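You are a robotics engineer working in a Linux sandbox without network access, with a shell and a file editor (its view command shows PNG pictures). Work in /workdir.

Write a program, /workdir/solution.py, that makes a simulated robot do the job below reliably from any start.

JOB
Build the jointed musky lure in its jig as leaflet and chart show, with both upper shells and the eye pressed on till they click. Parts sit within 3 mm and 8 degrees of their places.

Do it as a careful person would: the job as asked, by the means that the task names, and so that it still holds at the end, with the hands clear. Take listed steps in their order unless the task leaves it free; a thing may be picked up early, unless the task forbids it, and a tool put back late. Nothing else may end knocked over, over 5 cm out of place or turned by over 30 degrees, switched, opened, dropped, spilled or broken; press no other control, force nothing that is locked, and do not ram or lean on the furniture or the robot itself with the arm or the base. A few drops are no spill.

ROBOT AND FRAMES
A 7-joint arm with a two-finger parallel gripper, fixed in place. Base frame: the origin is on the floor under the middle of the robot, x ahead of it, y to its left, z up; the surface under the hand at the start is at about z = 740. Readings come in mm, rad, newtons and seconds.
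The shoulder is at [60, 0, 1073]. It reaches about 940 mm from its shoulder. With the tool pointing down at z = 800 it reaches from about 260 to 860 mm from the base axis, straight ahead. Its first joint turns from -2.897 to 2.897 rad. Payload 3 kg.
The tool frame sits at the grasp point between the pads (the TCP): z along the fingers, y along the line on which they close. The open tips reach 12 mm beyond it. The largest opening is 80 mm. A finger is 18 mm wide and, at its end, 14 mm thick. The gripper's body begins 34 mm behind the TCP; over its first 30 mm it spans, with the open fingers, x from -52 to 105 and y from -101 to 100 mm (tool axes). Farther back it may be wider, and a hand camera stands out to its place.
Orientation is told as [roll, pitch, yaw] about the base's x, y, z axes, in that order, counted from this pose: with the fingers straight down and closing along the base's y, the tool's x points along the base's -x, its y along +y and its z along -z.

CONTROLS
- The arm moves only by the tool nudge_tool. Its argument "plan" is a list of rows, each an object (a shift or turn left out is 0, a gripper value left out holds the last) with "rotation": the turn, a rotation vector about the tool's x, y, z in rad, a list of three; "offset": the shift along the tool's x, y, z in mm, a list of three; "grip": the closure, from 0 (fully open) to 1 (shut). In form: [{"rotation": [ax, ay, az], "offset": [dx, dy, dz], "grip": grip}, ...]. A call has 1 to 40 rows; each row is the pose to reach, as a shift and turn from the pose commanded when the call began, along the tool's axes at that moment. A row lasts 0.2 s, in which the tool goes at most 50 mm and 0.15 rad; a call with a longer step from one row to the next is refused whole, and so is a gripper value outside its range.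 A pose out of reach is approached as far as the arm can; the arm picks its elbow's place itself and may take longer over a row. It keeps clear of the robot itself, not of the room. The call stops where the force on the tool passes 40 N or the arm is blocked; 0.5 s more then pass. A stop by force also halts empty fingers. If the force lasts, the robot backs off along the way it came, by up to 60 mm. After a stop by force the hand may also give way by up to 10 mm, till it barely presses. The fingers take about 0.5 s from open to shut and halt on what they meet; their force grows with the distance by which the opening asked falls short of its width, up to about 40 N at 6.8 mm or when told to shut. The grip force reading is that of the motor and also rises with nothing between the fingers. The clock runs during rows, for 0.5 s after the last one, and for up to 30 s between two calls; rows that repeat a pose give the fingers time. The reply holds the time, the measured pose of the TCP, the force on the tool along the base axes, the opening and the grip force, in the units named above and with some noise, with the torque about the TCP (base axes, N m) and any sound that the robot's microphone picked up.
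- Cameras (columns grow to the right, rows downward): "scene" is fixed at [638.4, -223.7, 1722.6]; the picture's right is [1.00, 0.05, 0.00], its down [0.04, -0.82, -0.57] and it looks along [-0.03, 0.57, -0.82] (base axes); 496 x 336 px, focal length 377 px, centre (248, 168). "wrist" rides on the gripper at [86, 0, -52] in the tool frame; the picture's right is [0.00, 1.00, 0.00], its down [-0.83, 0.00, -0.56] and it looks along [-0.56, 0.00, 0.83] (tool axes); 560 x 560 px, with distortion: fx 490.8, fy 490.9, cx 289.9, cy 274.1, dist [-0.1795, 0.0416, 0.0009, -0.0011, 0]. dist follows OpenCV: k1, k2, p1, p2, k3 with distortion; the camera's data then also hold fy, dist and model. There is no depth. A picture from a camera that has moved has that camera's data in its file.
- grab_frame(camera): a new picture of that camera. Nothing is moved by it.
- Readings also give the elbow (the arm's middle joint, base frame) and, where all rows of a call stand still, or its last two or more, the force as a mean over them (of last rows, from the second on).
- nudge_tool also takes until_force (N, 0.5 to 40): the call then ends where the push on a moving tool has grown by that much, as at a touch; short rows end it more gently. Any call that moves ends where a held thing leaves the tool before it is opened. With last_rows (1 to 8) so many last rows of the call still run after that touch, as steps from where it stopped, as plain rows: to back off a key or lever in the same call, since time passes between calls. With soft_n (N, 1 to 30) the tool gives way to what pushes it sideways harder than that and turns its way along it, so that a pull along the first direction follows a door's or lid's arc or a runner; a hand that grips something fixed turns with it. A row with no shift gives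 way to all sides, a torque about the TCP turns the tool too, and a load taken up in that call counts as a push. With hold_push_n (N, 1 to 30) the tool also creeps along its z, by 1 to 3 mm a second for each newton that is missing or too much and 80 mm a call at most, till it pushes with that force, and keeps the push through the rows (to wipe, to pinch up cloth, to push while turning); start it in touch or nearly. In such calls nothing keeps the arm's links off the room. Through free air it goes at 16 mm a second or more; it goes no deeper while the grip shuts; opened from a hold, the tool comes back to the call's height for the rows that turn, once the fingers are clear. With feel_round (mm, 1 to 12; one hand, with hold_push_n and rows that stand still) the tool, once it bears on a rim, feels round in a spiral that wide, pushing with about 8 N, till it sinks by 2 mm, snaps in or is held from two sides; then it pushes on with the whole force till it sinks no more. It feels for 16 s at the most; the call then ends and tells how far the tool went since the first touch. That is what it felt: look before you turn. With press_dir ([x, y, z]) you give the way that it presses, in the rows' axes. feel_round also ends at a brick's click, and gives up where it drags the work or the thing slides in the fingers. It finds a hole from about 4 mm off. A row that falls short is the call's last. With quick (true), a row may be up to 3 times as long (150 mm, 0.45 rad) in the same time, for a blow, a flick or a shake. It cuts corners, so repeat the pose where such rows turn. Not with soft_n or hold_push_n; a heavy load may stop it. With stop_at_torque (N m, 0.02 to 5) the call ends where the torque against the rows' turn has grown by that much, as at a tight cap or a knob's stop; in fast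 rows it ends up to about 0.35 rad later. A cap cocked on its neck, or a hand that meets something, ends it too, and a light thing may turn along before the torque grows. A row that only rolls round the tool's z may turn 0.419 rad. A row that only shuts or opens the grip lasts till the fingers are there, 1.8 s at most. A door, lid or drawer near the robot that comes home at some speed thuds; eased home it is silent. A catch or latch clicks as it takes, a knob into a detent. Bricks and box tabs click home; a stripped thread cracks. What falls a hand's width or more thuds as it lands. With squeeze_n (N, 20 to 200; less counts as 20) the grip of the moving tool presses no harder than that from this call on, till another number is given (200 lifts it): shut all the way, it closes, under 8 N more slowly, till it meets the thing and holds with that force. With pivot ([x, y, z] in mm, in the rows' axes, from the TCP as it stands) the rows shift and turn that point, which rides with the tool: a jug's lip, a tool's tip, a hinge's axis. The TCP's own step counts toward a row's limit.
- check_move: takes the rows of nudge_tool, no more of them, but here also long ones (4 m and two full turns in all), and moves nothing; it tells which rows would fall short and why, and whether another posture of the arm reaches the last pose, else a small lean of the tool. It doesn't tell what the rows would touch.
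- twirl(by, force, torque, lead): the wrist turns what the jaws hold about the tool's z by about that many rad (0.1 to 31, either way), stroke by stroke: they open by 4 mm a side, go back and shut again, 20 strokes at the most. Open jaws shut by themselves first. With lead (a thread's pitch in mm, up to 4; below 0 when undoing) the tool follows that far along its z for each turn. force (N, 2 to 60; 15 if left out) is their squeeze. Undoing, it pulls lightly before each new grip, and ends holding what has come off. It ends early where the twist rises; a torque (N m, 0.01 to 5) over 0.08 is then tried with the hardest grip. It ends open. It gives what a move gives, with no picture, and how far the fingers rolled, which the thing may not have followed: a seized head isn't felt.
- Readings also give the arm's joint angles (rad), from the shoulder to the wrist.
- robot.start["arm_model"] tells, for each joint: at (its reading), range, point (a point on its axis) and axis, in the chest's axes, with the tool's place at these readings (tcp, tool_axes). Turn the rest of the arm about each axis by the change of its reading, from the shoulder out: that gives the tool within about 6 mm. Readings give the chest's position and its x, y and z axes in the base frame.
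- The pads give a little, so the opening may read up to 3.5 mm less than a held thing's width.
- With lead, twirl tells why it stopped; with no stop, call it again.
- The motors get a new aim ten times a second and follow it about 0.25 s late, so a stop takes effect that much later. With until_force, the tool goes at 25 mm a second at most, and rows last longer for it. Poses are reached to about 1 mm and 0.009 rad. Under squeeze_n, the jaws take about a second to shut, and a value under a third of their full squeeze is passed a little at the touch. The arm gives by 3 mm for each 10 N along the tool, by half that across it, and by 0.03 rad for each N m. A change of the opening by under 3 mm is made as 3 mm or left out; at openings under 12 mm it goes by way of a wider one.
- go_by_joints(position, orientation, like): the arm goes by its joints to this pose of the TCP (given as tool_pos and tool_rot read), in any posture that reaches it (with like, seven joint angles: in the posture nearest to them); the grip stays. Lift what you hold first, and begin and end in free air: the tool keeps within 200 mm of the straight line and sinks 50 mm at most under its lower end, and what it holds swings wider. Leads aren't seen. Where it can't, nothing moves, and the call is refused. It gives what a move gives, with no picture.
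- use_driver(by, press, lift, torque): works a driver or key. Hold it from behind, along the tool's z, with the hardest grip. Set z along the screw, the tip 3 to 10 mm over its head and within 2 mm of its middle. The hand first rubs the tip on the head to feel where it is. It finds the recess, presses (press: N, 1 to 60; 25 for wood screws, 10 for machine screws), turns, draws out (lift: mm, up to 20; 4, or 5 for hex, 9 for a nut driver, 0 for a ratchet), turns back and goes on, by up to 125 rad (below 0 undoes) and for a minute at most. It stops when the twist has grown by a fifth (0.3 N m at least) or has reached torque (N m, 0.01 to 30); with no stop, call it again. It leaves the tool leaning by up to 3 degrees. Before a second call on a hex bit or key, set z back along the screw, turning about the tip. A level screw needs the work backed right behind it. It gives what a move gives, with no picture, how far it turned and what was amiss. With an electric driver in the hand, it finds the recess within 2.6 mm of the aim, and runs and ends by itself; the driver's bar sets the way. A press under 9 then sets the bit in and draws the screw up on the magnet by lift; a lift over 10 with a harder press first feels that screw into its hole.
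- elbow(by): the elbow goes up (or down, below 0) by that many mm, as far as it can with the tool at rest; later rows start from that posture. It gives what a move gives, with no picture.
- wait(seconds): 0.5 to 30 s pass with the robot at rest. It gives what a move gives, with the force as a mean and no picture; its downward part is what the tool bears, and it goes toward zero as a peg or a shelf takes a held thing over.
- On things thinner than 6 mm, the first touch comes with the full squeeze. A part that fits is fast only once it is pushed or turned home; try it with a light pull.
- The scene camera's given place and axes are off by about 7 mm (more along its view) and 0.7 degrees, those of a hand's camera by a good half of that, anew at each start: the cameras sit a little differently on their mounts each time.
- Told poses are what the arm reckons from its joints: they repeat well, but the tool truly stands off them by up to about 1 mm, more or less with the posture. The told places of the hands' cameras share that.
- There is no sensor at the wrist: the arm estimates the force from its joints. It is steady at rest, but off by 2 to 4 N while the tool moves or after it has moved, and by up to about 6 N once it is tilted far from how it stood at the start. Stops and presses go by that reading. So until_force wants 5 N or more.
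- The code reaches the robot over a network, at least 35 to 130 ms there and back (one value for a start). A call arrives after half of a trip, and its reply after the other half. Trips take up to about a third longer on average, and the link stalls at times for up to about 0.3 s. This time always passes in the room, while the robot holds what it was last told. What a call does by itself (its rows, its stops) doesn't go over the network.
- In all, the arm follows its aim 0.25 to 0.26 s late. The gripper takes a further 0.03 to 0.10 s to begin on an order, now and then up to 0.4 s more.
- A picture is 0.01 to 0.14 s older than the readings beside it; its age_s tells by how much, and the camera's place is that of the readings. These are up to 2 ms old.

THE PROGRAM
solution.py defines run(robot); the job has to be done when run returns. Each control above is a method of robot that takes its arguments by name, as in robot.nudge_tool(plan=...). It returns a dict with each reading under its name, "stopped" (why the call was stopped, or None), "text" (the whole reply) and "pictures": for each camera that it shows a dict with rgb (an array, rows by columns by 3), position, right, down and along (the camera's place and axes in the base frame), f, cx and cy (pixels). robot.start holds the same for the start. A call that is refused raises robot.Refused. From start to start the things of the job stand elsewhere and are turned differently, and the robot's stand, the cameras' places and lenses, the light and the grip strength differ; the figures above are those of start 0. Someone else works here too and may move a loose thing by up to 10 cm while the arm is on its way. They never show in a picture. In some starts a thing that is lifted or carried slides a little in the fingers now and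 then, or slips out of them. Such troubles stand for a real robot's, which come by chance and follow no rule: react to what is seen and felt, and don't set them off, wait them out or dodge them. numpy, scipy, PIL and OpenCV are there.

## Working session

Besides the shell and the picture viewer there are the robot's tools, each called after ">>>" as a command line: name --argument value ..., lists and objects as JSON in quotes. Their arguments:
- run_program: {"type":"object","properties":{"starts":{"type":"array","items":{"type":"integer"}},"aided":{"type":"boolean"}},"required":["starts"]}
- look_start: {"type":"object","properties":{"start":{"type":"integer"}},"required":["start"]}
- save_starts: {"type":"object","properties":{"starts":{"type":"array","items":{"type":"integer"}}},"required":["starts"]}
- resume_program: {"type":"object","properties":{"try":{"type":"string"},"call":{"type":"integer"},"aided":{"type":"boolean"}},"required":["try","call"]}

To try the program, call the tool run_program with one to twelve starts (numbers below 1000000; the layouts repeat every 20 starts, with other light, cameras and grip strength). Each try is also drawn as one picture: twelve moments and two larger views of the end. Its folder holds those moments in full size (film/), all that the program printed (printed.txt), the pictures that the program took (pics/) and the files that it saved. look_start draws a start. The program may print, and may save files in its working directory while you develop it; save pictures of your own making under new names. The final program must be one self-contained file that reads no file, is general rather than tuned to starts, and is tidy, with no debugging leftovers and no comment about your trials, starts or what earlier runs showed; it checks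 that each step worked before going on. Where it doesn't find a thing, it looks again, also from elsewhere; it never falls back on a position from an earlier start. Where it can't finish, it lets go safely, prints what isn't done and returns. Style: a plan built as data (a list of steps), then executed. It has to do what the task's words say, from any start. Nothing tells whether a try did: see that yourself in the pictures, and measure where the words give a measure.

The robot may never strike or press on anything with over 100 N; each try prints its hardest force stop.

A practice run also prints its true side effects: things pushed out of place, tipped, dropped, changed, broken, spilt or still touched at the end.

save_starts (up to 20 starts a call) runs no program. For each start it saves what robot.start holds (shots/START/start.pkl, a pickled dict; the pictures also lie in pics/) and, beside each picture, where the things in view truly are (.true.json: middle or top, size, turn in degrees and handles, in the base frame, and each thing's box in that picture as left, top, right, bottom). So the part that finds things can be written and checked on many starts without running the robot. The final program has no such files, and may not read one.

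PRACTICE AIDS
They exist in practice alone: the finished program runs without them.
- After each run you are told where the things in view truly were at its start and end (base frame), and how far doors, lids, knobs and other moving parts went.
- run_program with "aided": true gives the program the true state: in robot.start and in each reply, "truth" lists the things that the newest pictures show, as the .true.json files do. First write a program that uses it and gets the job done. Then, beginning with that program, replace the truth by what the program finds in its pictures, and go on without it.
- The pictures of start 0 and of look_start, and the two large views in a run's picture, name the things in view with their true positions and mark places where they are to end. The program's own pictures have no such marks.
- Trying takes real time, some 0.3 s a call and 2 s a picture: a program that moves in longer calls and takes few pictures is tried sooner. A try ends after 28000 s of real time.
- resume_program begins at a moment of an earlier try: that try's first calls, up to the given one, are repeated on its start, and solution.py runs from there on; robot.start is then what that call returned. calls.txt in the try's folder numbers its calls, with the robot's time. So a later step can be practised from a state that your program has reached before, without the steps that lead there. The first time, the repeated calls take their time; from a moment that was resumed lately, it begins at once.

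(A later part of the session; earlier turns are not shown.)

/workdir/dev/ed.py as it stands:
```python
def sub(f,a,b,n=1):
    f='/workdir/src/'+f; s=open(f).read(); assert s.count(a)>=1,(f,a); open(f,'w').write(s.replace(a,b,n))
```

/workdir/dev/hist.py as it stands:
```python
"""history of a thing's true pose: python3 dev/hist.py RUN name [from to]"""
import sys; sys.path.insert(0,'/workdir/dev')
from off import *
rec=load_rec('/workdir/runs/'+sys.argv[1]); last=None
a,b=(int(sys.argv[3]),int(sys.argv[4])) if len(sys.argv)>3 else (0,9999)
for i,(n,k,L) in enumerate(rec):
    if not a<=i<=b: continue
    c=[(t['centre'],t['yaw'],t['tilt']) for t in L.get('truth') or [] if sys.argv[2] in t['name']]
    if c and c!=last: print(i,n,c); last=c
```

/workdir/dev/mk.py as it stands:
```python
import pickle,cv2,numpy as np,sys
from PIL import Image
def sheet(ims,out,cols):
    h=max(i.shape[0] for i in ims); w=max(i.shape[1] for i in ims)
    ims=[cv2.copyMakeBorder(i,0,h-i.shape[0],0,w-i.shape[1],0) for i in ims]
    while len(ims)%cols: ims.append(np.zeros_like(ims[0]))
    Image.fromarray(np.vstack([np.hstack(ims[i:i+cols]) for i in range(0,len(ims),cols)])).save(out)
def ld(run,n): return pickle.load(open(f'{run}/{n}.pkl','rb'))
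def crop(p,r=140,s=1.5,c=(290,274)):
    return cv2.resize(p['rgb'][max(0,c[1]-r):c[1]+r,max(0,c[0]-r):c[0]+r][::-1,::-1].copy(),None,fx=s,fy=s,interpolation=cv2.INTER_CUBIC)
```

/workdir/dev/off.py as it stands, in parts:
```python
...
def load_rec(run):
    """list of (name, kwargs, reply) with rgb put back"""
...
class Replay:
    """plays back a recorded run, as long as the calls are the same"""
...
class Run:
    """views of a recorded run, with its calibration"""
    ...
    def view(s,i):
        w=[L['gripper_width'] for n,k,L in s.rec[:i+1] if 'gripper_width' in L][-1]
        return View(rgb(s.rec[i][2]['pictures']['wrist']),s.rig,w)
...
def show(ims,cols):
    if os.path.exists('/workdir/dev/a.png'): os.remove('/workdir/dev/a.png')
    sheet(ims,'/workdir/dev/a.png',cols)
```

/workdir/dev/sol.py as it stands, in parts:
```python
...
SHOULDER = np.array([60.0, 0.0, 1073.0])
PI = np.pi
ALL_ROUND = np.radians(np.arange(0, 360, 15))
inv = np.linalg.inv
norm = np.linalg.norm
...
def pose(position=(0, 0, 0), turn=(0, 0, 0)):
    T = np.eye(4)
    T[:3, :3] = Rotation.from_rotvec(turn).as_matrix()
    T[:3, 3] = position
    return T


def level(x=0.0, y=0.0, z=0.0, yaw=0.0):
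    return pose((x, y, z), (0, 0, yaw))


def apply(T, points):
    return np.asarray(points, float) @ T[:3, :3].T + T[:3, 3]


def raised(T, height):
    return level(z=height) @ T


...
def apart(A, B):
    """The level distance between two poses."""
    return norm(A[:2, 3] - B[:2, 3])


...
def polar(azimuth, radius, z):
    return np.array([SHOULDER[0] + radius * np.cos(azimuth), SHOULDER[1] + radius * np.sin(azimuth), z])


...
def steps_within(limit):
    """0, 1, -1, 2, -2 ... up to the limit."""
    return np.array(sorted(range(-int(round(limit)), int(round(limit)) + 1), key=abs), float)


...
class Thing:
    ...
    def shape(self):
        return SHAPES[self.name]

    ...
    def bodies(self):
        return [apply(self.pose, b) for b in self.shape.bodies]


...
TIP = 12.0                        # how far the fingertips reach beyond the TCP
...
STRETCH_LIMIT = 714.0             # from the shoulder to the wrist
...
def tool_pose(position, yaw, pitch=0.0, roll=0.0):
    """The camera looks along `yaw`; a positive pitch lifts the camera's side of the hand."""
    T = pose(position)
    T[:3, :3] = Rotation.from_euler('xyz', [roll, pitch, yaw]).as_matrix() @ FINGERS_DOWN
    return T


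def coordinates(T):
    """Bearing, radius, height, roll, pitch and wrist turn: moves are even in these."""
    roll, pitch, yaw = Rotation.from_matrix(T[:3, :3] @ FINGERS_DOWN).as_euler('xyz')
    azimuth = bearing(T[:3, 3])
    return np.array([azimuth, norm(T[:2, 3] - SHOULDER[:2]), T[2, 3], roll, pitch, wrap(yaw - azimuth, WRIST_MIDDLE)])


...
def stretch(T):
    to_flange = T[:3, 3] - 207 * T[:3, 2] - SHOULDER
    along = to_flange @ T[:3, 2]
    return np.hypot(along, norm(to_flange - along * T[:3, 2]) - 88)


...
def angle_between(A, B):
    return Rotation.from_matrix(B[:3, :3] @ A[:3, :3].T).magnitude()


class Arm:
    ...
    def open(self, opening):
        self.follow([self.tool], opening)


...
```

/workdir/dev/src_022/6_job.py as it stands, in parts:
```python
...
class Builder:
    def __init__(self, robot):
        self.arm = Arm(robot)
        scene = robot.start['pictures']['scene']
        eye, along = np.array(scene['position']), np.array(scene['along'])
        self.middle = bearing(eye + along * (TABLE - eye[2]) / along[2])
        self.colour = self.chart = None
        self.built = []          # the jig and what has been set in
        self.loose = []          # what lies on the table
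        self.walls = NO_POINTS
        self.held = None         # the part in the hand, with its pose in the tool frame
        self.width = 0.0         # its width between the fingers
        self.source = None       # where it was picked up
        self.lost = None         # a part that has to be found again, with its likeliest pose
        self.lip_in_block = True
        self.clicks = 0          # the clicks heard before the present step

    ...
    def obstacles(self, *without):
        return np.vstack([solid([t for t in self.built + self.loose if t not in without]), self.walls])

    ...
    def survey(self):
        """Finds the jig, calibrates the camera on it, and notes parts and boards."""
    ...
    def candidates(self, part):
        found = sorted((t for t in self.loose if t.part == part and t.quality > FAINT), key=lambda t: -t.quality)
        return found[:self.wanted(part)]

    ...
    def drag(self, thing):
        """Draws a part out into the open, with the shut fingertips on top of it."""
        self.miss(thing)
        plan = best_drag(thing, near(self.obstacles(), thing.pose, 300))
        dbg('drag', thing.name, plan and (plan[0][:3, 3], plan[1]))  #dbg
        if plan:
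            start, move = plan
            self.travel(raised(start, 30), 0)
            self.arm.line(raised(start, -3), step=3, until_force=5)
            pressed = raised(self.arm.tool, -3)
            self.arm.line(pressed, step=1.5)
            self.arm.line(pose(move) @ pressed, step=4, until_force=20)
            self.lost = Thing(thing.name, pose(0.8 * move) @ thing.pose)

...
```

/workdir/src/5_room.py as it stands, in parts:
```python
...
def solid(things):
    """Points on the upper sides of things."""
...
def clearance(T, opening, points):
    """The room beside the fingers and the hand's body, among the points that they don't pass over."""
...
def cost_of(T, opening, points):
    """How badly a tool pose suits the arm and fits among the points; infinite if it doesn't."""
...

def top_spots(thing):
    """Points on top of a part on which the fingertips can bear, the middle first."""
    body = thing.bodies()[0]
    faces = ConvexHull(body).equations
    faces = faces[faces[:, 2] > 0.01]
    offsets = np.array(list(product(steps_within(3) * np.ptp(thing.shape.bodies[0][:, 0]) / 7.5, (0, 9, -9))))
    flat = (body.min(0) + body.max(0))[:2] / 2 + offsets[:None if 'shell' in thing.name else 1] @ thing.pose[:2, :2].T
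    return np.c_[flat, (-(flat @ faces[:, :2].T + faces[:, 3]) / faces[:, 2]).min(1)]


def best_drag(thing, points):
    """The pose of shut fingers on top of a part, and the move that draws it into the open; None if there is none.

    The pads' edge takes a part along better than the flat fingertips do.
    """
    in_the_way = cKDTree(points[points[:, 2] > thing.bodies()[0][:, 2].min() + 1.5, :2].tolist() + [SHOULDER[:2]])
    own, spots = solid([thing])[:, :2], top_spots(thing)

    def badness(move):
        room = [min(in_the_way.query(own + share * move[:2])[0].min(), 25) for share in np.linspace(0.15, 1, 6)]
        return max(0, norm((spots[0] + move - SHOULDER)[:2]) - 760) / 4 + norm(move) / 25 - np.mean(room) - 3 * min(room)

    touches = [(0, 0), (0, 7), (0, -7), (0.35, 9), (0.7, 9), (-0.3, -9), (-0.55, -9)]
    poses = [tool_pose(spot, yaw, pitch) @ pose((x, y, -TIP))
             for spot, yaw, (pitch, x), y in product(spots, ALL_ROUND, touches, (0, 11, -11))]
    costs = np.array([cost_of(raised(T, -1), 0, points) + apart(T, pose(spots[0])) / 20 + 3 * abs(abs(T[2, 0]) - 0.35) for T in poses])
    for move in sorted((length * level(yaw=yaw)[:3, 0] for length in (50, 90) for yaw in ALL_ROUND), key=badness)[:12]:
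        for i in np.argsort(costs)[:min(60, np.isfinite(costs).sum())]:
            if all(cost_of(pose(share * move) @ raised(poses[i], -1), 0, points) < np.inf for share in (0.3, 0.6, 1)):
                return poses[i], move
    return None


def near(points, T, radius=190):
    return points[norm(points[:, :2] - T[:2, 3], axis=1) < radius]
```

```bash
cd /workdir; grep -v "    snap" runs/023_start77/log.txt | sed -n '/===== upper tail/,$p' | cut -c1-200 | head -48; grep " drag " runs/023_start77/log.txt | cut -c1-150 | head -20; python3 dev/hist.py 023_start77 "upper tail shell" | head -12 | cut -c1-100
```

```text
[226 351s] ===== upper tail shell
[227 355s]     mv [488.3 451.2 895.1] err [-0.5 -0.1  0.1] F [1.1, -0.9, -0.7] w 80.0 q -0.08 -0.02
[228 355s] check joint link 0.61 [-0.2   0.57] -0.56 | true [ 1.2 -0.5] dz 0.0 dyaw 0 tilt 0
[228 355s] check small slug 0.64 [0.17 0.08] 0.0 | true [1.3 0.1] dz 0.0 dyaw 4 tilt 0
[228 355s] wire 0.78 3.74
[228 355s] check wire hanger 0.53 [-1.7   1.44] 8.46 | true [ 0.5 -0.7] dz 0.0 dyaw 5 tilt 0
[228 355s] wire 0.84 1.02
[228 355s] check wire hanger 0.63 [0.78 0.36] 1.05 | true [0.9 0.2] dz 0.0 dyaw -0 tilt 0
[228 355s] drag upper tail shell (array([917.53, 124.62, 771.82]), array([-86.93, -23.29,   0.  ]))
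[229 360s]     mv [917.1 124.8 799.4] err [-0.4  0.1 -2.4] F [-0.6, 0.5, 0.7] w 0.0 q -0.27 0.07
[230 364s]     mv [917.9 124.8 772.5] err [0.4 0.1 3.7] F [-0.5, 0.6, 1.4] w 0.0 q -0.27 0.09 stopped in row 11: the force on the tool changed by as much as was asked; the commanded pose now lies on t
[231 365s]     mv [918.3 125.  772.4] err [0.4 0.2 2.9] F [-2.2, 0.1, 5.3] w 0.0 q -0.26 0.09
[232 370s]     mv [830.9 102.  766.6] err [-0.1  0.5 -2.9] F [-0.7, 0.3, 0.5] w 0.0 q -0.18 -0.04
[232 370s] TROUBLE there was no room to take the upper tail shell
[233 371s]     mv [830.4 101.7 791.2] err [-0.5 -0.3 -0.4] F [0.0, -0.4, -1.2] w 0.0 q -0.19 -0.04
[234 374s]     mv [734.2  88.7 950.5] err [-0.1  0.8  0.5] F [0.6, -0.1, 0.1] w 79.8 q -0.23 -0.07
[235 374s] stock [('upper tail shell', array([936., 124.]), 0.93), ('small slug', array([949., 252.]), 0.17)]
[236 378s]     mv [884.  144.9 865.5] err [ 0.4 -0.  -0.8] F [-0.3, 0.3, 0.4] w 79.8 q -0.43 1.31
[238 385s]     mv [880.4 116.  866.4] err [ 0.   0.5 -0. ] F [-1.2, 0.2, 0.0] w 79.8 q -0.18 -0.87
[240 389s]     mv [896.8 139.5 872.2] err [ 0.  -0.3  0.1] F [0.0, -0.7, -0.7] w 79.8 q -0.04 -2.11
[242 392s]     mv [911.   81.  869.4] err [-0.1 -0.2 -0.2] F [-0.7, -0.6, 0.4] w 79.8 q 0.48 -2.72
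[243 392s] inspect upper tail shell upper tail shell [936.27 123.57 740.  ] 0.93 4 -> (array([937.13, 124.42, 740.  ]), 0.68, 0, False, '| true [1.1 0.4] dz 0.0 dyaw -0 tilt 0')
[244 397s]     mv [488.1 450.3 892.1] err [-0.7 -1.  -2.9] F [0.8, -0.3, -0.6] w 79.8 q -0.14 -0.05
[245 397s] check joint link 0.62 [-0.21  0.63] -0.19 | true [ 1.2 -0.4] dz 0.0 dyaw -0 tilt 0
[245 397s] check small slug 0.62 [0.26 0.17] -0.0 | true [1.4 0.1] dz 0.0 dyaw 4 tilt 0
[245 397s] wire 0.79 5.89
[245 397s] check wire hanger 0.53 [-1.62  1.32] -2.85 | true [ 1.  -0.1] dz 0.0 dyaw 2 tilt 0
[245 397s] wire 0.83 1.49
[245 397s] check wire hanger 0.63 [0.72 0.51] -0.47 | true [0.9 0.2] dz 0.0 dyaw -1 tilt 0
[245 397s] drag upper tail shell (array([917.94, 125.25, 771.83]), array([-86.93, -23.29,   0.  ]))
[246 402s]     mv [917.8 124.7 801.3] err [-0.1 -0.6 -0.5] F [-1.0, -0.2, 0.1] w 0.0 q -0.29 0.05
[247 405s]     mv [917.8 124.7 772.6] err [-0.1 -0.6  3.8] F [-0.8, -1.1, 1.2] w 0.0 q -0.3 0.07 stopped in row 11: the force on the tool changed by as much as was asked; the commanded pose now lies o
[248 406s]     mv [918.2 125.  772.4] err [0.4 0.3 2.8] F [-2.6, -1.6, 5.2] w 0.0 q -0.3 0.07
[249 411s]     mv [829.7 101.5 766.4] err [-1.2  0.1 -3.2] F [0.8, -0.4, 0.1] w 0.0 q -0.2 -0.07
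[249 411s] TROUBLE there was no room to take the upper tail shell
[250 413s]     mv [829.8 101.3 791.9] err [ 0.1 -0.2  0.5] F [-0.7, -0.7, -0.4] w 0.0 q -0.21 -0.07
[251 416s]     mv [734.2  89.3 950.4] err [-0.1  0.9  0.4] F [0.8, -1.6, 1.6] w 79.8 q -0.27 -0.08
[252 416s] stock [('upper tail shell', array([937., 124.]), 0.94), ('small slug', array([949., 253.]), 0.24)]
[253 420s]     mv [883.5 145.8 865.6] err [-0.4  0.6 -0.7] F [-0.6, -0.1, 0.1] w 79.8 q -0.46 1.3
[255 427s]     mv [881.  116.1 865.9] err [ 0.3  0.4 -0.5] F [-0.2, -0.6, 0.7] w 79.8 q -0.2 -0.88
[257 431s]     mv [897.1 140.3 872.4] err [0.1 0.3 0.3] F [-0.4, -0.8, 0.2] w 79.8 q -0.09 -2.15
[259 433s]     mv [912.1  81.1 869.2] err [ 0.8 -0.3 -0.4] F [0.1, 0.3, 0.9] w 79.8 q 0.44 -2.75
[260 433s] inspect upper tail shell upper tail shell [936.56 123.8  740.  ] 0.94 4 -> (array([937.21, 124.65, 740.  ]), 0.72, 0, False, '| true [1.2 0.7] dz 0.0 dyaw -0 tilt 0')
[261 438s]     mv [489.  451.8 895.1] err [0.2 0.5 0.1] F [0.4, -0.7, -0.8] w 79.8 q -0.17 -0.06
[262 438s] check joint link 0.6 [-0.09  0.59] 0.09 | true [ 1.3 -0.5] dz 0.0 dyaw -0 tilt 0
[262 438s] check small slug 0.66 [0.38 0.07] -0.0 | true [ 1.4 -0. ] dz 0.0 dyaw 4 tilt 0
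[262 438s] wire 0.81 1.17
[262 438s] check wire hanger 0.61 [-1.75  1.53] -2.22 | true [ 1.2 -0. ] dz 0.0 dyaw 0 tilt 0
[228 355s] drag upper tail shell (array([917.53, 124.62, 771.82]), array([-86.93, -23.29,   0.  ]))
[245 397s] drag upper tail shell (array([917.94, 125.25, 771.83]), array([-86.93, -23.29,   0.  ]))
[262 438s] drag upper tail shell (array([918.  , 125.47, 771.84]), array([-86.93, -23.29,   0.  ]))
[279 480s] drag upper tail shell (array([917.82, 125.15, 771.86]), array([-86.93, -23.29,   0.  ]))
[296 521s] drag upper tail shell (array([918.44, 125.34, 771.89]), array([-86.93, -23.29,   0.  ]))
[313 563s] drag upper tail shell (array([910.69, 137.94, 772.  ]), array([-86.93, -23.29,   0.  ]))
[330 605s] drag upper tail shell (array([916.77, 124.95, 771.95]), array([-86.93, -23.29,   0.  ]))
[347 647s] drag upper tail shell (array([916.68, 125.52, 771.96]), array([-86.93, -23.29,   0.  ]))
[364 688s] drag upper tail shell (array([910.33, 138.65, 772.02]), array([-86.93, -23.29,   0.  ]))
[381 730s] drag upper tail shell (array([911.08, 138.5 , 772.03]), array([-86.93, -23.29,   0.  ]))
[398 772s] drag upper tail shell (array([910.95, 139.5 , 772.03]), array([-86.93, -23.29,   0.  ]))
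[415 813s] drag upper tail shell (array([910.94, 139.38, 772.03]), array([-86.93, -23.29,   0.  ]))
[432 855s] drag upper tail shell (array([910.22, 138.96, 772.04]), array([-86.93, -23.29,   0.  ]))
[449 897s] drag upper tail shell (array([919.34, 126.78, 771.9 ]), array([-86.93, -23.29,   0.  ]))
[466 938s] drag upper tail shell (array([912.33, 139.6 , 771.99]), array([-86.93, -23.29,   0.  ]))
[484 982s] drag upper tail shell (array([917.84, 127.14, 771.91]), array([-86.93, -23.29,   0.  ]))
[501 1024s] drag upper tail shell (array([918.49, 127.45, 771.91]), array([-86.93, -23.29,   0.  ]))
[518 1065s] drag upper tail shell (array([915.14, 128.15, 771.96]), array([-86.93, -23.29,   0.  ]))
[535 1110s] drag upper tail shell (array([912.53, 140.26, 772.  ]), array([-86.93, -23.29,   0.  ]))
[552 1152s] drag upper tail shell (array([918.88, 127.46, 771.91]), array([-86.93, -23.29,   0.  ]))
0 start [([936.0, 125.0, 749.0], 118.0, 0)]
230 nudge_tool [([937.0, 125.0, 749.0], 118.0, 0)]
232 nudge_tool [([936.0, 124.0, 749.0], 118.0, 0)]
247 nudge_tool [([937.0, 124.0, 749.0], 118.0, 0)]
248 nudge_tool [([937.0, 125.0, 749.0], 118.0, 0)]
249 nudge_tool [([936.0, 124.0, 749.0], 118.0, 0)]
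264 nudge_tool [([937.0, 124.0, 749.0], 118.0, 0)]
266 nudge_tool [([936.0, 124.0, 749.0], 118.0, 0)]
281 nudge_tool [([937.0, 125.0, 749.0], 118.0, 0)]
283 nudge_tool [([936.0, 124.0, 749.0], 119.0, 0)]
298 nudge_tool [([937.0, 125.0, 749.0], 119.0, 0)]
300 nudge_tool [([936.0, 124.0, 749.0], 119.0, 0)]
```

```bash
cd /workdir; grep -v "    snap" runs/019_start57/log.txt | sed -n '/===== upper tail/,/shut/p' | cut -c1-200 | head -40; python3 dev/hist.py 019_start57 "upper tail shell" | head -6 | cut -c1-100
```

```text
[227 389s] ===== upper tail shell
[227 389s] choose upper tail shell [854.44 104.15] cost 2.4 direct True open 60.58 [  0.   -5.  -69.6]
[228 396s]     mv [847.3 116.  809.2] err [-0.5 -0.3 -0.4] F [1.0, -0.3, -0.1] w 60.4 q -0.48 1.11
[229 396s] look upper tail shell 0.88 moved [ 0.07 -0.09] 0.03 | true [-0.5 -0.9] dz 0.0 dyaw -0 tilt 0
[230 397s]     mv [849.3 113.9 786.5] err [ 0.5 -0.5 -0.1] F [0.7, 1.1, 2.4] w 60.4 q -0.47 1.12
[231 399s]     mv [849.6 112.7 754.8] err [-0.6  0.7  0. ] F [-0.5, 1.3, 2.6] w 60.4 q -0.45 1.13
[232 401s]     mv [849.7 112.6 754.9] err [ 0.1 -0.1  0.1] F [-0.4, 1.3, 2.7] w 37.6 q -0.45 1.13
[233 401s] shut 37.6 38.58 0.87 [-0.37 -0.26  0.18] -0.12 | true [-0.9 -0.7] dz 0.0 dyaw -0 tilt 0
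0 start [([936.0, 125.0, 749.0], 118.0, 0)]
26 nudge_tool [([858.0, 106.0, 749.0], 119.0, 0)]
27 nudge_tool [([855.0, 105.0, 749.0], 119.0, 0)]
234 nudge_tool [([855.0, 105.0, 768.0], 119.0, 0)]
235 nudge_tool [([498.0, 459.0, 808.0], -45.0, 0)]
237 nudge_tool [([496.0, 459.0, 791.0], -45.0, 0)]
```

```bash
cd /workdir; sed -n '/^\[2[2-8] /p' runs/019_start57/log.txt | cut -c1-170; cat dev/exp6.py; cd dev; python3 - <<'E'
from off import *
for run,idx in (('019_start57',range(23,28)),('023_start77',range(229,234))):
    rec=load_rec('/workdir/runs/'+run)
    for i in idx:
        n,k,L=rec[i]
        if 'tool_pos' in L: print(run[-2:],i,L['tool_pos'],np.degrees(L['tool_rot']).round(1),L['ft_force'],len(k.get('plan',[])),k.get('until_force'),str(L['stopped'])[:30])
E
```

```text
[22 35s]     snap [-1.1 -0.7 -0. ]
[22 35s] calibrated 0.89 [561.75 391.26] -45.07 [ -0.33  -0.31 -13.54] [-0.08 -0.09 -0.23] [ 83.76   0.11 -48.05] [-0.72 -0.09  0.57]
[22 35s] stock [('lower head shell', array([315., 569.]), 0.95), ('upper head shell', array([754., -33.]), 0.94), ('upper tail shell', array([936., 123.]), 0.92), ('lower
[22 35s] drag upper tail shell (array([922.73, 127.88, 772.98]), array([-86.93, -23.29,   0.  ]))
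[23 45s]     mv [923.1 129.  803.6] err [0.4 1.1 0.6] F [0.1, 0.6, -0.3] w 0.0 q -0.01 -2.68
[24 48s]     mv [923.7 128.3 773.3] err [1.  0.4 3.3] F [0.0, 0.3, 3.1] w 0.0 q -0.02 -2.67
[25 49s]     mv [924.5 128.4 773.3] err [0.8 0.1 3. ] F [-0.4, -0.2, 6.4] w 0.0 q -0.02 -2.67
[26 54s]     mv [838.7 106.2 773.2] err [1.9 1.2 2.9] F [2.8, 2.6, 11.8] w 0.0 q -0.23 -2.47
[27 55s]     mv [835.3 104.8 789.1] err [-3.4 -1.4 -9.1] F [-0.4, -0.4, 0.5] w 0.0 q -0.21 -2.48
[28 61s]     mv [735.   87.4 951.2] err [0.6 0.3 1.2] F [0.9, 1.7, 1.3] w 80.0 q -0.79 -0.26


# ---- development only: drags the shells first
_survey2 = Builder.survey
def _dragging_survey(b):
    _survey2(b)
    for name in ('upper tail shell', 'lower tail shell', 'upper head shell'):
        t = b.candidates(name)[0]; before = t.pose.copy()
        b.drag(t); b.free_hand(); t = b.search(b.lost.part, b.lost.pose); b.lost = None
        dbg('DRAGGED', name, (t.pose - before)[:2, 3], np.degrees(wrap(yaw_of(t.pose) - yaw_of(before))))
Builder.survey = _dragging_survey
57 23 [923.8, 129.1, 803.0] [ -0.4  40.4 180. ] [0.1, 0.6, -0.3] 16 None None
57 24 [924.4, 128.4, 772.7] [ -0.1  40.3 179.8] [0.0, 0.3, 3.1] 12 5 None
57 25 [925.2, 128.5, 772.7] [ -0.1  40.4 179.8] [-0.4, -0.2, 6.4] 2 None None
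57 26 [839.4, 106.3, 772.6] [ -0.7  40.7 179.4] [2.8, 2.6, 11.8] 23 20 None
57 27 [836.0, 104.9, 788.5] [  0.   39.9 179.9] [-0.4, -0.4, 0.5] 4 None None
77 229 [916.2, 124.7, 799.3] [  0.2 -31.3   0. ] [-0.6, 0.5, 0.7] 18 None None
77 230 [917.0, 124.7, 772.4] [  0.2 -31.2   0. ] [-0.5, 0.6, 1.4] 11 5 stopped in row 11: the force o
77 231 [917.4, 124.9, 772.3] [  0.3 -31.4   0. ] [-2.2, 0.1, 5.3] 2 None None
77 232 [830.0, 101.9, 766.5] [  0.2 -31.3   0. ] [-0.7, 0.3, 0.5] 23 20 None
77 233 [829.5, 101.6, 791.1] [  0.2 -31.3   0. ] [0.0, -0.4, -1.2] 4 None None
```

```bash
cd /workdir/dev; cat > t70.py <<'E'
from off import *
for p in (0,10,20,30,35,40,50,60):
    out=[]
    for z in (755,772):
        r=max(r for r in range(700,1000) if stretch(tool_pose(polar(0.14,r,z),PI+0.14,np.radians(p)))<STRETCH_LIMIT); out.append(r)
    print(p,out,end='; ')
print()
S=level(936,125,740,np.radians(118))
for name,T in (('57',tool_pose((924.4,128.4,772.7),PI,np.radians(40.3))),('77',tool_pose((917.4,124.9,772.3),0,np.radians(-31.4)))):
    x=-9 if name=='57' else 9
    print(name,stretch(T).round(),[apply(inv(S)@T,[x,y,12]).round(1) for y in (-14,0,14)])
rec=load_rec('/workdir/runs/023_start77')
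print([ (j['range']) for j in rec[0][2]['arm_model']['joints']] if 'joints' in rec[0][2]['arm_model'] else rec[0][2]['arm_model'].keys())
print(load_rec('/workdir/runs/019_start57')[25][2]['joint angles'],rec[231][2]['joint angles'])
for i in range(len(rec)):
    if rec[i][0]=='nudge_tool' and rec[i][1].get('until_force')==20: print(i,np.degrees(rec[i][2]['tool_rot']).round().tolist(),rec[i][2]['ft_force'][2],end=' | ')
E
python3 t70.py
```

```text
0 [793, 795]; 10 [824, 827]; 20 [850, 854]; 30 [869, 874]; 35 [876, 881]; 40 [881, 886]; 50 [883, 889]; 60 [875, 882]; 
57 702.0 [array([20.4,  1.3, 17.7]), array([ 8. ,  7.9, 17.7]), array([-4.3, 14.4, 17.7])]
77 705.0 [array([-3. , 24.3, 17.4]), array([ 9.3, 17.7, 17.4]), array([21.7, 11.2, 17.4])]
dict_keys(['at', 'range', 'point', 'axis', 'slides', 'tcp', 'tool_axes'])
[0.141, 1.372, -0.023, 0.876, -0.36, 0.209, -2.669] [0.293, 1.36, -0.264, 0.859, 0.267, 0.407, 0.089]
```

```bash
cd /workdir; grep -h "DRAGGED\| drag " runs/019_*/log.txt | cut -c1-150; cd dev; python3 - <<'E'
from off import *
import glob
for d in sorted(glob.glob('/workdir/runs/019_*')):
    rec=load_rec(d)
    for i,(n,k,L) in enumerate(rec):
        if n=='nudge_tool' and k.get('until_force')==20: print(d[-2:],i,np.degrees(L['tool_rot']).round().tolist(),'F0',rec[i-1][2]['ft_force'][2],'F',L['ft_force'],'dz',round(L['tool_pos'][2]-rec[i-1][2]['tool_pos'][2],1))
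r=Run('023_start77'); show([np.clip(r.view(i).image,0,255).astype(np.uint8) for i in (235,241)],2)
E
```

```text
[22 36s] drag upper tail shell (array([637.54,  63.11, 770.  ]), array([50.,  0.,  0.]))
[37 73s] DRAGGED upper tail shell [25.89 -0.82] 0.03
[37 73s] drag lower tail shell (array([192.25, 422.62, 770.  ]), array([50.,  0.,  0.]))
[52 105s] DRAGGED lower tail shell [28.47  2.14] 0.15
[52 105s] drag upper head shell (array([796.81, 274.51, 772.12]), array([-35.36, -35.36,   0.  ]))
[67 141s] DRAGGED upper head shell [-32.19 -32.66] -0.37
[22 36s] drag upper tail shell (array([739.78, 315.8 , 770.  ]), array([-12.94,  48.3 ,   0.  ]))
[37 76s] DRAGGED upper tail shell [-3.5  14.44] 0.49
[37 76s] drag lower tail shell (array([309.69, 694.83, 770.  ]), array([50.,  0.,  0.]))
[52 111s] DRAGGED lower tail shell [15.85 -7.71] -0.76
[52 111s] drag upper head shell (array([687.65, 214.42, 770.  ]), array([-48.3 , -12.94,   0.  ]))
[67 145s] DRAGGED upper head shell [-28.7   -8.29] -2.08
[22 35s] drag upper tail shell (array([773.81, 361.75, 772.12]), array([ -0., -50.,   0.]))
[37 76s] DRAGGED upper tail shell [  0.36 -39.67] -0.01
[37 76s] drag lower tail shell (array([365.07, 722.23, 772.12]), array([-48.3 , -12.94,   0.  ]))
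[52 110s] DRAGGED lower tail shell [-45.43 -11.39] 0.85
[52 110s] drag upper head shell (array([582.05, 170.61, 770.  ]), array([50.,  0.,  0.]))
[67 144s] DRAGGED upper head shell [46.5  -3.05] 6.79
[22 35s] drag upper tail shell (array([922.73, 127.88, 772.98]), array([-86.93, -23.29,   0.  ]))
[37 79s] DRAGGED upper tail shell [-81.5  -18.68] 2.25
[37 79s] drag lower tail shell (array([459.75, 610.27, 770.  ]), array([ 0., 50.,  0.]))
[52 114s] DRAGGED lower tail shell [ 0.97 10.87] 1.21
[52 114s] drag upper head shell (array([759.97, -38.47, 770.  ]), array([50.,  0.,  0.]))
[67 149s] DRAGGED upper head shell [42.03 50.32] 7.41
31 26 [0.0, 0.0, 45.0] F0 6.6 F [1.1, -0.2, 2.0] dz -0.1
31 41 [0.0, 0.0, 120.0] F0 10.8 F [2.0, -0.3, -0.2] dz 0.1
31 56 [-0.0, -17.0, 60.0] F0 6.8 F [4.6, 1.9, 7.2] dz -1.4
38 26 [-0.0, -0.0, 75.0] F0 6.8 F [2.2, -4.0, 12.1] dz 0.1
38 41 [0.0, -1.0, 120.0] F0 7.0 F [-2.5, 3.9, 12.7] dz 1.1
38 56 [-0.0, -1.0, 60.0] F0 7.4 F [2.6, 0.8, 12.5] dz -0.3
39 26 [-0.0, -17.0, 61.0] F0 4.3 F [-0.6, 5.8, 8.9] dz -0.1
39 41 [-0.0, -17.0, 105.0] F0 7.2 F [3.6, 1.8, 6.5] dz 0.0
39 56 [0.0, -0.0, 60.0] F0 8.7 F [-2.0, 0.4, 12.0] dz 0.2
57 26 [-1.0, 41.0, 179.0] F0 6.4 F [2.8, 2.6, 11.8] dz -0.1
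57 41 [0.0, 0.0, 105.0] F0 5.7 F [-1.3, 0.9, 1.2] dz 0.2
57 56 [0.0, 0.0, 45.0] F0 1.7 F [-1.5, 0.0, 4.4] dz 0.5
```

View /workdir/dev/a.png

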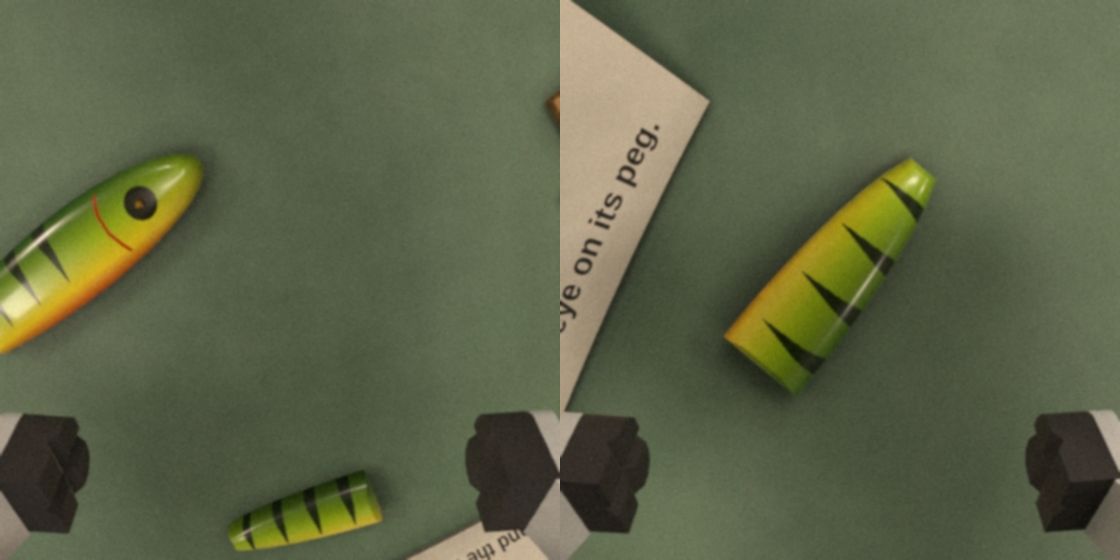

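```bash
cd /workdir/dev; python3 - <<'E'
from ed import sub
s=open('../src/5_room.py').read()
a=s.index('def top_spots(thing):'); b=s.index('def near(points')
s=s[:a]+'''def top_spots(thing):
    """Points on top of a part on which the fingertips can bear, the middle first, and the top's normals there."""
    own, faces = thing.shape.bodies[0], ConvexHull(thing.bodies()[0]).equations
    faces = faces[faces[:, 2] > 0.01]
    offsets = np.array(list(product(steps_within(3) * np.ptp(own[:, 0]) / 7.5, (0, 8, -8), [0])))
    flat = apply(thing.pose, (own.min(0) + own.max(0)) / 2 + offsets[:None if 'shell' in thing.name else 1])[:, :2]
    heights = -(flat @ faces[:, :2].T + faces[:, 3]) / faces[:, 2]
    return np.c_[flat, heights.min(1)], faces[heights.argmin(1), :3]


def best_drag(thing, points, tried):
    """The pose of shut fingers on top of a part, and the move that draws it into the open; None if there is none.

    The pads' edge takes a part along better than the flat fingertips do, and it slides off a top that falls ahead of it.
    """
    in_the_way = cKDTree(points[points[:, 2] > thing.bodies()[0][:, 2].min() + 1.5, :2].tolist() + [SHOULDER[:2]])
    own, (spots, normals) = solid([thing])[:, :2], top_spots(thing)

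    def badness(move):
        room = [min(in_the_way.query(own + share * move[:2])[0].min(), 25) for share in np.linspace(0.15, 1, 6)]
        return max(0, norm((spots[0] + move - SHOULDER)[:2]) - 760) / 4 + norm(move) / 25 - np.mean(room) - 3 * min(room)

    def cost(T):
        repeats = sum(apart(T, old) < 15 and angle_between(T, old) < 0.5 for old in tried)
        return cost_of(raised(T, -1), 0, points) + apart(T, pose(spots[0])) / 20 + 3 * abs(abs(T[2, 0]) - 0.35) + 3 * repeats

    touches = [(0, 0), (0, 7), (0, -7), (0.35, 9), (0.7, 9), (-0.3, -9), (-0.55, -9)]
    choices = list(product(range(len(spots)), ALL_ROUND, touches, (0, 11, -11)))
    poses = [tool_pose(spots[i], yaw, pitch) @ pose((x, y, -TIP)) for i, yaw, (pitch, x), y in choices]
    costs = np.array([cost(T) + abs(choice[3]) / 8 for T, choice in zip(poses, choices)])
    for move in sorted((length * level(yaw=yaw)[:3, 0] for length in (50, 90) for yaw in ALL_ROUND), key=badness)[:12]:
        fall = np.maximum(normals @ move / norm(move), 0)[[choice[0] for choice in choices]]
        for i in np.argsort(costs + 15 * fall)[:min(60, np.isfinite(costs).sum())]:
            if all(cost_of(pose(share * move) @ raised(poses[i], -1), 0, points) < np.inf for share in (0.3, 0.6, 1)):
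                return poses[i], move
    return None


'''+s[b:]
open('../src/5_room.py','w').write(s)
sub('6_job.py','''near(self.obstacles(), thing.pose, 300))
''','''near(self.obstacles(), thing.pose, 300), self.drags)
''')
sub('6_job.py','''            start, move = plan
''','''            start, move = plan
            self.drags.append(start)
''')
sub('6_job.py','''        self.lip_in_block = True
''','''        self.drags = []          # the tool's poses at the start of earlier drags
        self.lip_in_block = True
''')
E
cd ..; ./build.sh dev/dbg.py; cd dev; cat > t71.py <<'E'
from off import *
import time
for run in sys.argv[1:]:
    b=Builder(Replay('/workdir/runs/'+run)); b.survey(); t=b.candidates('upper tail shell')[0]
    pts=near(b.obstacles(t),t.pose,300); tried=[]
    print(run,t.pose[:2,3].round(),'nearest wall',cKDTree(b.walls[:,:2]).query(solid([t])[:,:2])[0].min().round())
    for k in range(5):
        t0=time.time(); p=best_drag(t,pts,tried)
        if not p: print(None); break
        T,m=p; tried.append(T); x=-9*np.sign(coordinates(T)[4])*-1
        low=min((-9,9),key=lambda x:apply(T,[x,0,12])[2])
        print('  ',np.degrees(coordinates(T)[4]).round(),np.degrees(coordinates(T)[[0,5]].sum()).round(),'stretch',stretch(T).round(),[apply(inv(t.pose)@T,[low,y,12])[:2].round().tolist() for y in (-14,0,14)],m.round(),'room',round(clearance(T,0,pts)),f'{time.time()-t0:.0f}s')
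E
python3 t71.py 023_start77 019_start57 018_start37
```

```text
023_start77 [937. 124.] nearest wall 52.0
   40.0 180.0 stretch 713.0 [[12.0, -7.0], [0.0, 0.0], [-12.0, 7.0]] [-87. -23.   0.] room 56 1s
   40.0 180.0 stretch 704.0 [[42.0, -7.0], [29.0, 0.0], [17.0, 7.0]] [-87. -23.   0.] room 49 1s
   -32.0 15.0 stretch 710.0 [[30.0, 3.0], [44.0, 0.0], [58.0, -3.0]] [-87. -23.   0.] room 58 1s
   40.0 210.0 stretch 711.0 [[29.0, 1.0], [15.0, 0.0], [1.0, -1.0]] [-87. -23.   0.] room 99 1s
   40.0 180.0 stretch 707.0 [[56.0, -15.0], [44.0, -8.0], [32.0, -1.0]] [-87. -23.   0.] room 33 1s
019_start57 [936. 123.] nearest wall 48.0
   40.0 180.0 stretch 712.0 [[13.0, -6.0], [-0.0, -0.0], [-13.0, 6.0]] [-87. -23.   0.] room 56 1s
   40.0 180.0 stretch 704.0 [[42.0, -6.0], [29.0, -0.0], [17.0, 6.0]] [-87. -23.   0.] room 42 1s
   40.0 210.0 stretch 711.0 [[29.0, 1.0], [15.0, 0.0], [1.0, -1.0]] [-87. -23.   0.] room 99 1s
   -32.0 15.0 stretch 711.0 [[30.0, 3.0], [44.0, -0.0], [58.0, -3.0]] [-87. -23.   0.] room 51 1s
   40.0 180.0 stretch 707.0 [[57.0, -14.0], [44.0, -8.0], [31.0, -2.0]] [-87. -23.   0.] room 25 1s
018_start37 [937. 125.] nearest wall 47.0
   40.0 180.0 stretch 713.0 [[13.0, -6.0], [0.0, 0.0], [-13.0, 6.0]] [-87. -23.   0.] room 54 1s
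   40.0 180.0 stretch 705.0 [[42.0, -6.0], [29.0, -0.0], [17.0, 6.0]] [-87. -23.   0.] room 41 1s
   40.0 210.0 stretch 713.0 [[29.0, 1.0], [15.0, 0.0], [1.0, -1.0]] [-87. -23.   0.] room 99 1s
   -32.0 15.0 stretch 712.0 [[30.0, 3.0], [44.0, 0.0], [58.0, -3.0]] [-87. -23.   0.] room 49 1s
   40.0 180.0 stretch 709.0 [[57.0, -14.0], [44.0, -8.0], [31.0, -2.0]] [-87. -23.   0.] room 24 1s
```

```bash
cd /workdir; f(){ grep -v "    mv\|    snap" runs/023_start$1/log.txt | grep -B$3 -A$4 -m1 "TROUBLE $2" | cut -c1-185; echo; }; f 71 "the diving" 7 4; f 77 "the diving" 4 3; f 72 "the lower tail shell is not in" 3 16; f 75 "the upper" 2 0
```

```text
[176 260s] proud 8.03 [ 0.9  -0.42]
[177 263s] proud 0.33 [-0.94 -0.98]
[178 266s] slid home 5.23
[183 274s] refit lower head shell 0.84 [-0.22 -0.07] 0.04 | true [ 0.4 -0.7] dz 0.0 dyaw 0 tilt 0
[183 274s] check diving lip 0.6 [-2.41 -0.82] -4.73 | true [-0.   0.4] dz 0.0 dyaw -2 tilt 5
[185 279s] refit lower head shell 0.91 [-0.15 -0.02] 0.0 | true [ 0.3 -0.7] dz 0.0 dyaw 0 tilt 0
[185 279s] check diving lip 0.59 [-2.91 -1.05] 0.31 | true [-0.7  0.5] dz 0.0 dyaw -1 tilt 5
[185 279s] TROUBLE the diving lip does not sit in its place
[188 282s] stock [('block', array([660., 440.]), 0.71)]
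[196 295s] inspect diving lip diving lip [575.31 332.54 752.  ] 0 4 -> (array([576.8 , 330.78, 751.45]), 0.69, 4, True, '| true [ 0.8 -1.2] dz -0.6 dyaw -0 tilt 5')
[196 295s] ===== upper tail shell
[198 310s] check joint link 0.66 [-0.5   0.79] -0.87 | true [ 0.6 -0.1] dz 0.0 dyaw -0 tilt 0

[195 297s] look block with lip 0.54 moved [0.88 0.63] -0.53 | true [ 1.1 -0.1] dz 0.0 dyaw -0 tilt 0
[195 297s] choose block with lip [750.08 358.91] cost 0.12 direct True open 20.0 [ 0.    0.   36.74]
[197 302s] look block with lip 0.57 moved [-0.45 -0.31] 0.29 | true [ 0.6 -0.4] dz 0.0 dyaw 0 tilt 0
[201 306s] shut 3.2 4.0 0.27 [ 0.07 -0.    0.01] -0.0 | true [ 0.  -0.4] dz 0.0 dyaw 0 tilt 0
[202 307s] TROUBLE the diving lip is not in the fingers
[205 311s] stock [('block with lip', array([750., 358.]), 0.67)]
[205 311s] choose block with lip [749.52 358.06] cost 0.12 direct True open 20.0 [ 0.   0.  37.2]
[207 316s] look block with lip 0.54 moved [0.61 1.11] -0.07 | true [1.1 0.2] dz 0.0 dyaw 0 tilt 0

[22 34s] choose lower tail shell [379.27 623.58] cost 0.25 direct True open 60.4 [ 0.   0.  70.9]
[24 42s] look lower tail shell 0.87 moved [0.02 0.13] 0.1 | true [-1.7  0.7] dz 0.0 dyaw 0 tilt 0
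[28 46s] shut 0.0 38.4 0.1 [-1.74 -0.99  0.43] 0.78 | true [-12.3 -64.9] dz 0.0 dyaw -47 tilt 0
[29 48s] TROUBLE the lower tail shell is not in the fingers
[32 53s] stock [('lower tail shell', array([389., 691.]), 0.95), ('joint link', array([513., 610.]), 0.72), ('wire hanger', array([367., 535.]), 0.57), ('wire hanger', array([306., 708.
[40 69s] inspect lower tail shell lower tail shell [389.05 690.96 740.  ] 0.95 4 -> (array([389.65, 690.61, 740.  ]), 0.79, 0, False, '| true [-1.4  0.6] dz 0.0 dyaw -0 tilt 0')
[40 69s] choose lower tail shell [389.65 690.61] cost 0.41 direct True open 60.4 [  0.    0.  116.8]
[42 72s] look lower tail shell 0.84 moved [ 0.1  -0.03] -0.06 | true [-1.3  0.6] dz 0.0 dyaw -0 tilt 0
[46 77s] shut 37.5 38.4 0.86 [ 0.35  0.33 -0.08] 0.14 | true [-1.1 -0.3] dz 0.0 dyaw -0 tilt 0
[49 82s] in hand 0.79 0.86 [-0.07 -0.01  0.  ] 0.05 | true [-1.5  1. ] dz 0.2 dyaw 0 tilt 0
[51 84s] proud 16.51 [0.2  0.13]
[53 103s] proud 16.01 [3.1  0.34]
[53 103s] TROUBLE the lower tail shell does not go in
[54 104s] set down 0.02 [408.8  284.32] [ 0.    0.   95.67] 756.27
[58 112s] choose lower tail shell [408.8  284.32] cost 0.33 direct True open 60.4 [ 0.    0.   95.96]
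[60 114s] look lower tail shell 0.32 moved [ 5.31 -3.91] -1.62 | true [-7.9  9.4] dz 0.0 dyaw -1 tilt 0
[60 114s] TROUBLE the lower tail shell is not where it was
[63 120s] stock [('lower tail shell', array([421., 271.]), 0.95), ('large slug', array([420., 379.]), 0.74)]
[71 133s] inspect lower tail shell lower tail shell [421.28 270.89 740.  ] 0.95 4 -> (array([421.18, 270.87, 740.  ]), 0.9, 0, False, '| true [-0.8 -0.1] dz 0.0 dyaw -0 tilt 0')
[71 133s] choose lower tail shell [421.18 270.87] cost 0.34 direct True open 60.4 [ 0.    0.   98.06]

[187 292s] look upper tail shell 0.72 moved [-0.31 -0.61] -0.11 | true [ 0.  -1.5] dz 0.0 dyaw -0 tilt 0
[191 297s] shut 0.0 38.4 0.06 [-2.13  1.75 -0.03] 2.05 | true [-60.5  64.8] dz 0.0 dyaw 1 tilt 0
[192 298s] TROUBLE the upper tail shell is not in the fingers
```

```bash
cd /workdir; sed -n '/^\[4[7-9] /,/^\[58 /p' runs/023_start72/log.txt | grep "mv" | cut -c1-200; python3 dev/hist.py 023_start72 "lower tail shell" 46 58 | cut -c1-100; grep -h "shut [0-9.]* 4.0 " runs/02*/log.txt | awk '{print $6}' | sort -n | tr '\n' ' '; echo; grep -v "    mv\|    snap" runs/023_start72/log.txt | grep "lip out\|diving lip\|slid home" | cut -c1-130;  python3 dev/hist.py 023_start72 "diving lip" | tail -7 | cut -c1-100
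```

```text
[47 78s]     mv [396.6 690.6 775.6] err [-0.7 -0.3 -0.6] F [-0.8, 0.0, -1.6] w 37.5 q 0.56 -1.79
[48 82s]     mv [500.9 452.8 801.5] err [ 0.4 -0.6 -0.7] F [-0.4, -0.5, -2.6] w 37.5 q 0.47 -1.25
[50 83s]     mv [500.3 453.6 786.6] err [-0.3  0.3  0.4] F [0.1, 1.0, -0.5] w 35.2 q 0.45 -1.23
[51 84s]     mv [500.8 453.3 784.7] err [ 0.2 -0.  24.5] F [0.0, 0.7, -0.6] w 35.2 q 0.45 -1.23 stopped in row 3: the force on the tool changed by as much as was asked; the commanded pose now lies on 
[52 102s]     mv [503.2 451.9 784.1] err [ 2.4 -1.4 -0.6] F [0.0, 7.6, 7.0] w 34.5 q 0.44 -1.22 the tool went since the first touch: [2.4, -1.5, -0.3]
[53 103s]     mv [503.  451.4 784.2] err [-0.2 -1.6 -2. ] F [0.1, 5.0, 4.5] w 34.5 q 0.44 -1.22
[54 104s]     mv [503.4 450.6 807.1] err [ 0.4 -0.8 -2.1] F [-0.3, -0.1, -2.5] w 34.5 q 0.47 -1.24
[55 108s]     mv [413.9 278.6 776.1] err [-0.1 -0.4 -0.2] F [-0.4, 0.6, -0.5] w 34.5 q 0.41 -1.24
[56 110s]     mv [414.4 278.7 764.7] err [ 0.4 -0.3 11.4] F [-0.2, -0.7, 0.5] w 34.5 q 0.38 -1.22 stopped in row 6: the force on the tool changed by as much as was asked; the commanded pose now lies o
[57 111s]     mv [414.4 278.8 764.6] err [ 0.   0.1 -0.1] F [0.2, -0.3, -0.6] w 45.5 q 0.38 -1.22
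[58 112s]     mv [414.2 278.8 819.1] err [-0.4  0.  -0.5] F [-0.9, -1.5, -2.3] w 45.5 q 0.56 -1.36
46 grab_frame [([391.0, 691.0, 749.0], 1.0, 0)]
47 nudge_tool [([390.0, 690.0, 768.0], 1.0, 0)]
48 nudge_tool [([497.0, 457.0, 795.0], -45.0, 0)]
50 nudge_tool [([506.0, 448.0, 770.0], -46.0, 10)]
51 nudge_tool [([506.0, 448.0, 768.0], -46.0, 8)]
52 nudge_tool [([512.0, 443.0, 769.0], -46.0, 9)]
53 nudge_tool [([511.0, 443.0, 769.0], -46.0, 9)]
54 nudge_tool [([512.0, 442.0, 792.0], -46.0, 9)]
55 nudge_tool [([422.0, 270.0, 761.0], -46.0, 9)]
56 nudge_tool [([422.0, 271.0, 749.0], -46.0, 0)]
0.27 0.39 0.41 0.46 0.52 0.54 0.54 0.54 0.6 0.61 0.62 0.63 0.66 0.67 0.73 0.74 0.77 0.8 0.8 0.81 0.83 0.83 0.85 0.86 0.87 0.89 0.93 
[314 516s] ===== diving lip
[328 540s] slid home 3.82
[333 548s] check diving lip 0.67 [ 0.11 -0.91] 0.01 | true [-0.7  0.7] dz 0.0 dyaw 0 tilt 0
[353 585s] check diving lip 0.7 [ 0.1  -1.11] 0.27 | true [-0.9  0.5] dz 0.0 dyaw 0 tilt 0
[370 614s] lip out 0.33 [ 0.01 -9.89] 5.85 | true [-1.1  0.8] dz 0.0 dyaw 3 tilt 0
[376 629s] lip out 0.49 [ 0.01 -0.5 ] 6.61 | true [-0.7  0.9] dz 0.0 dyaw 3 tilt 0
[394 656s] lip out 0.36 [0.02 2.4 ] 7.55 | true [1.5 3.2] dz 0.0 dyaw 4 tilt 0
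327 nudge_tool [([611.0, 294.0, 770.0], -45.0, 0)]
328 nudge_tool [([614.0, 297.0, 770.0], -45.0, 1)]
329 nudge_tool [([613.0, 296.0, 770.0], -45.0, 1)]
330 nudge_tool [([613.0, 295.0, 770.0], -45.0, 0)]
366 nudge_tool [([607.0, 287.0, 770.0], -41.0, 0)]
373 nudge_tool [([613.0, 294.0, 770.0], -41.0, 0)]
387 nudge_tool [([613.0, 295.0, 770.0], -40.0, 0)]
```

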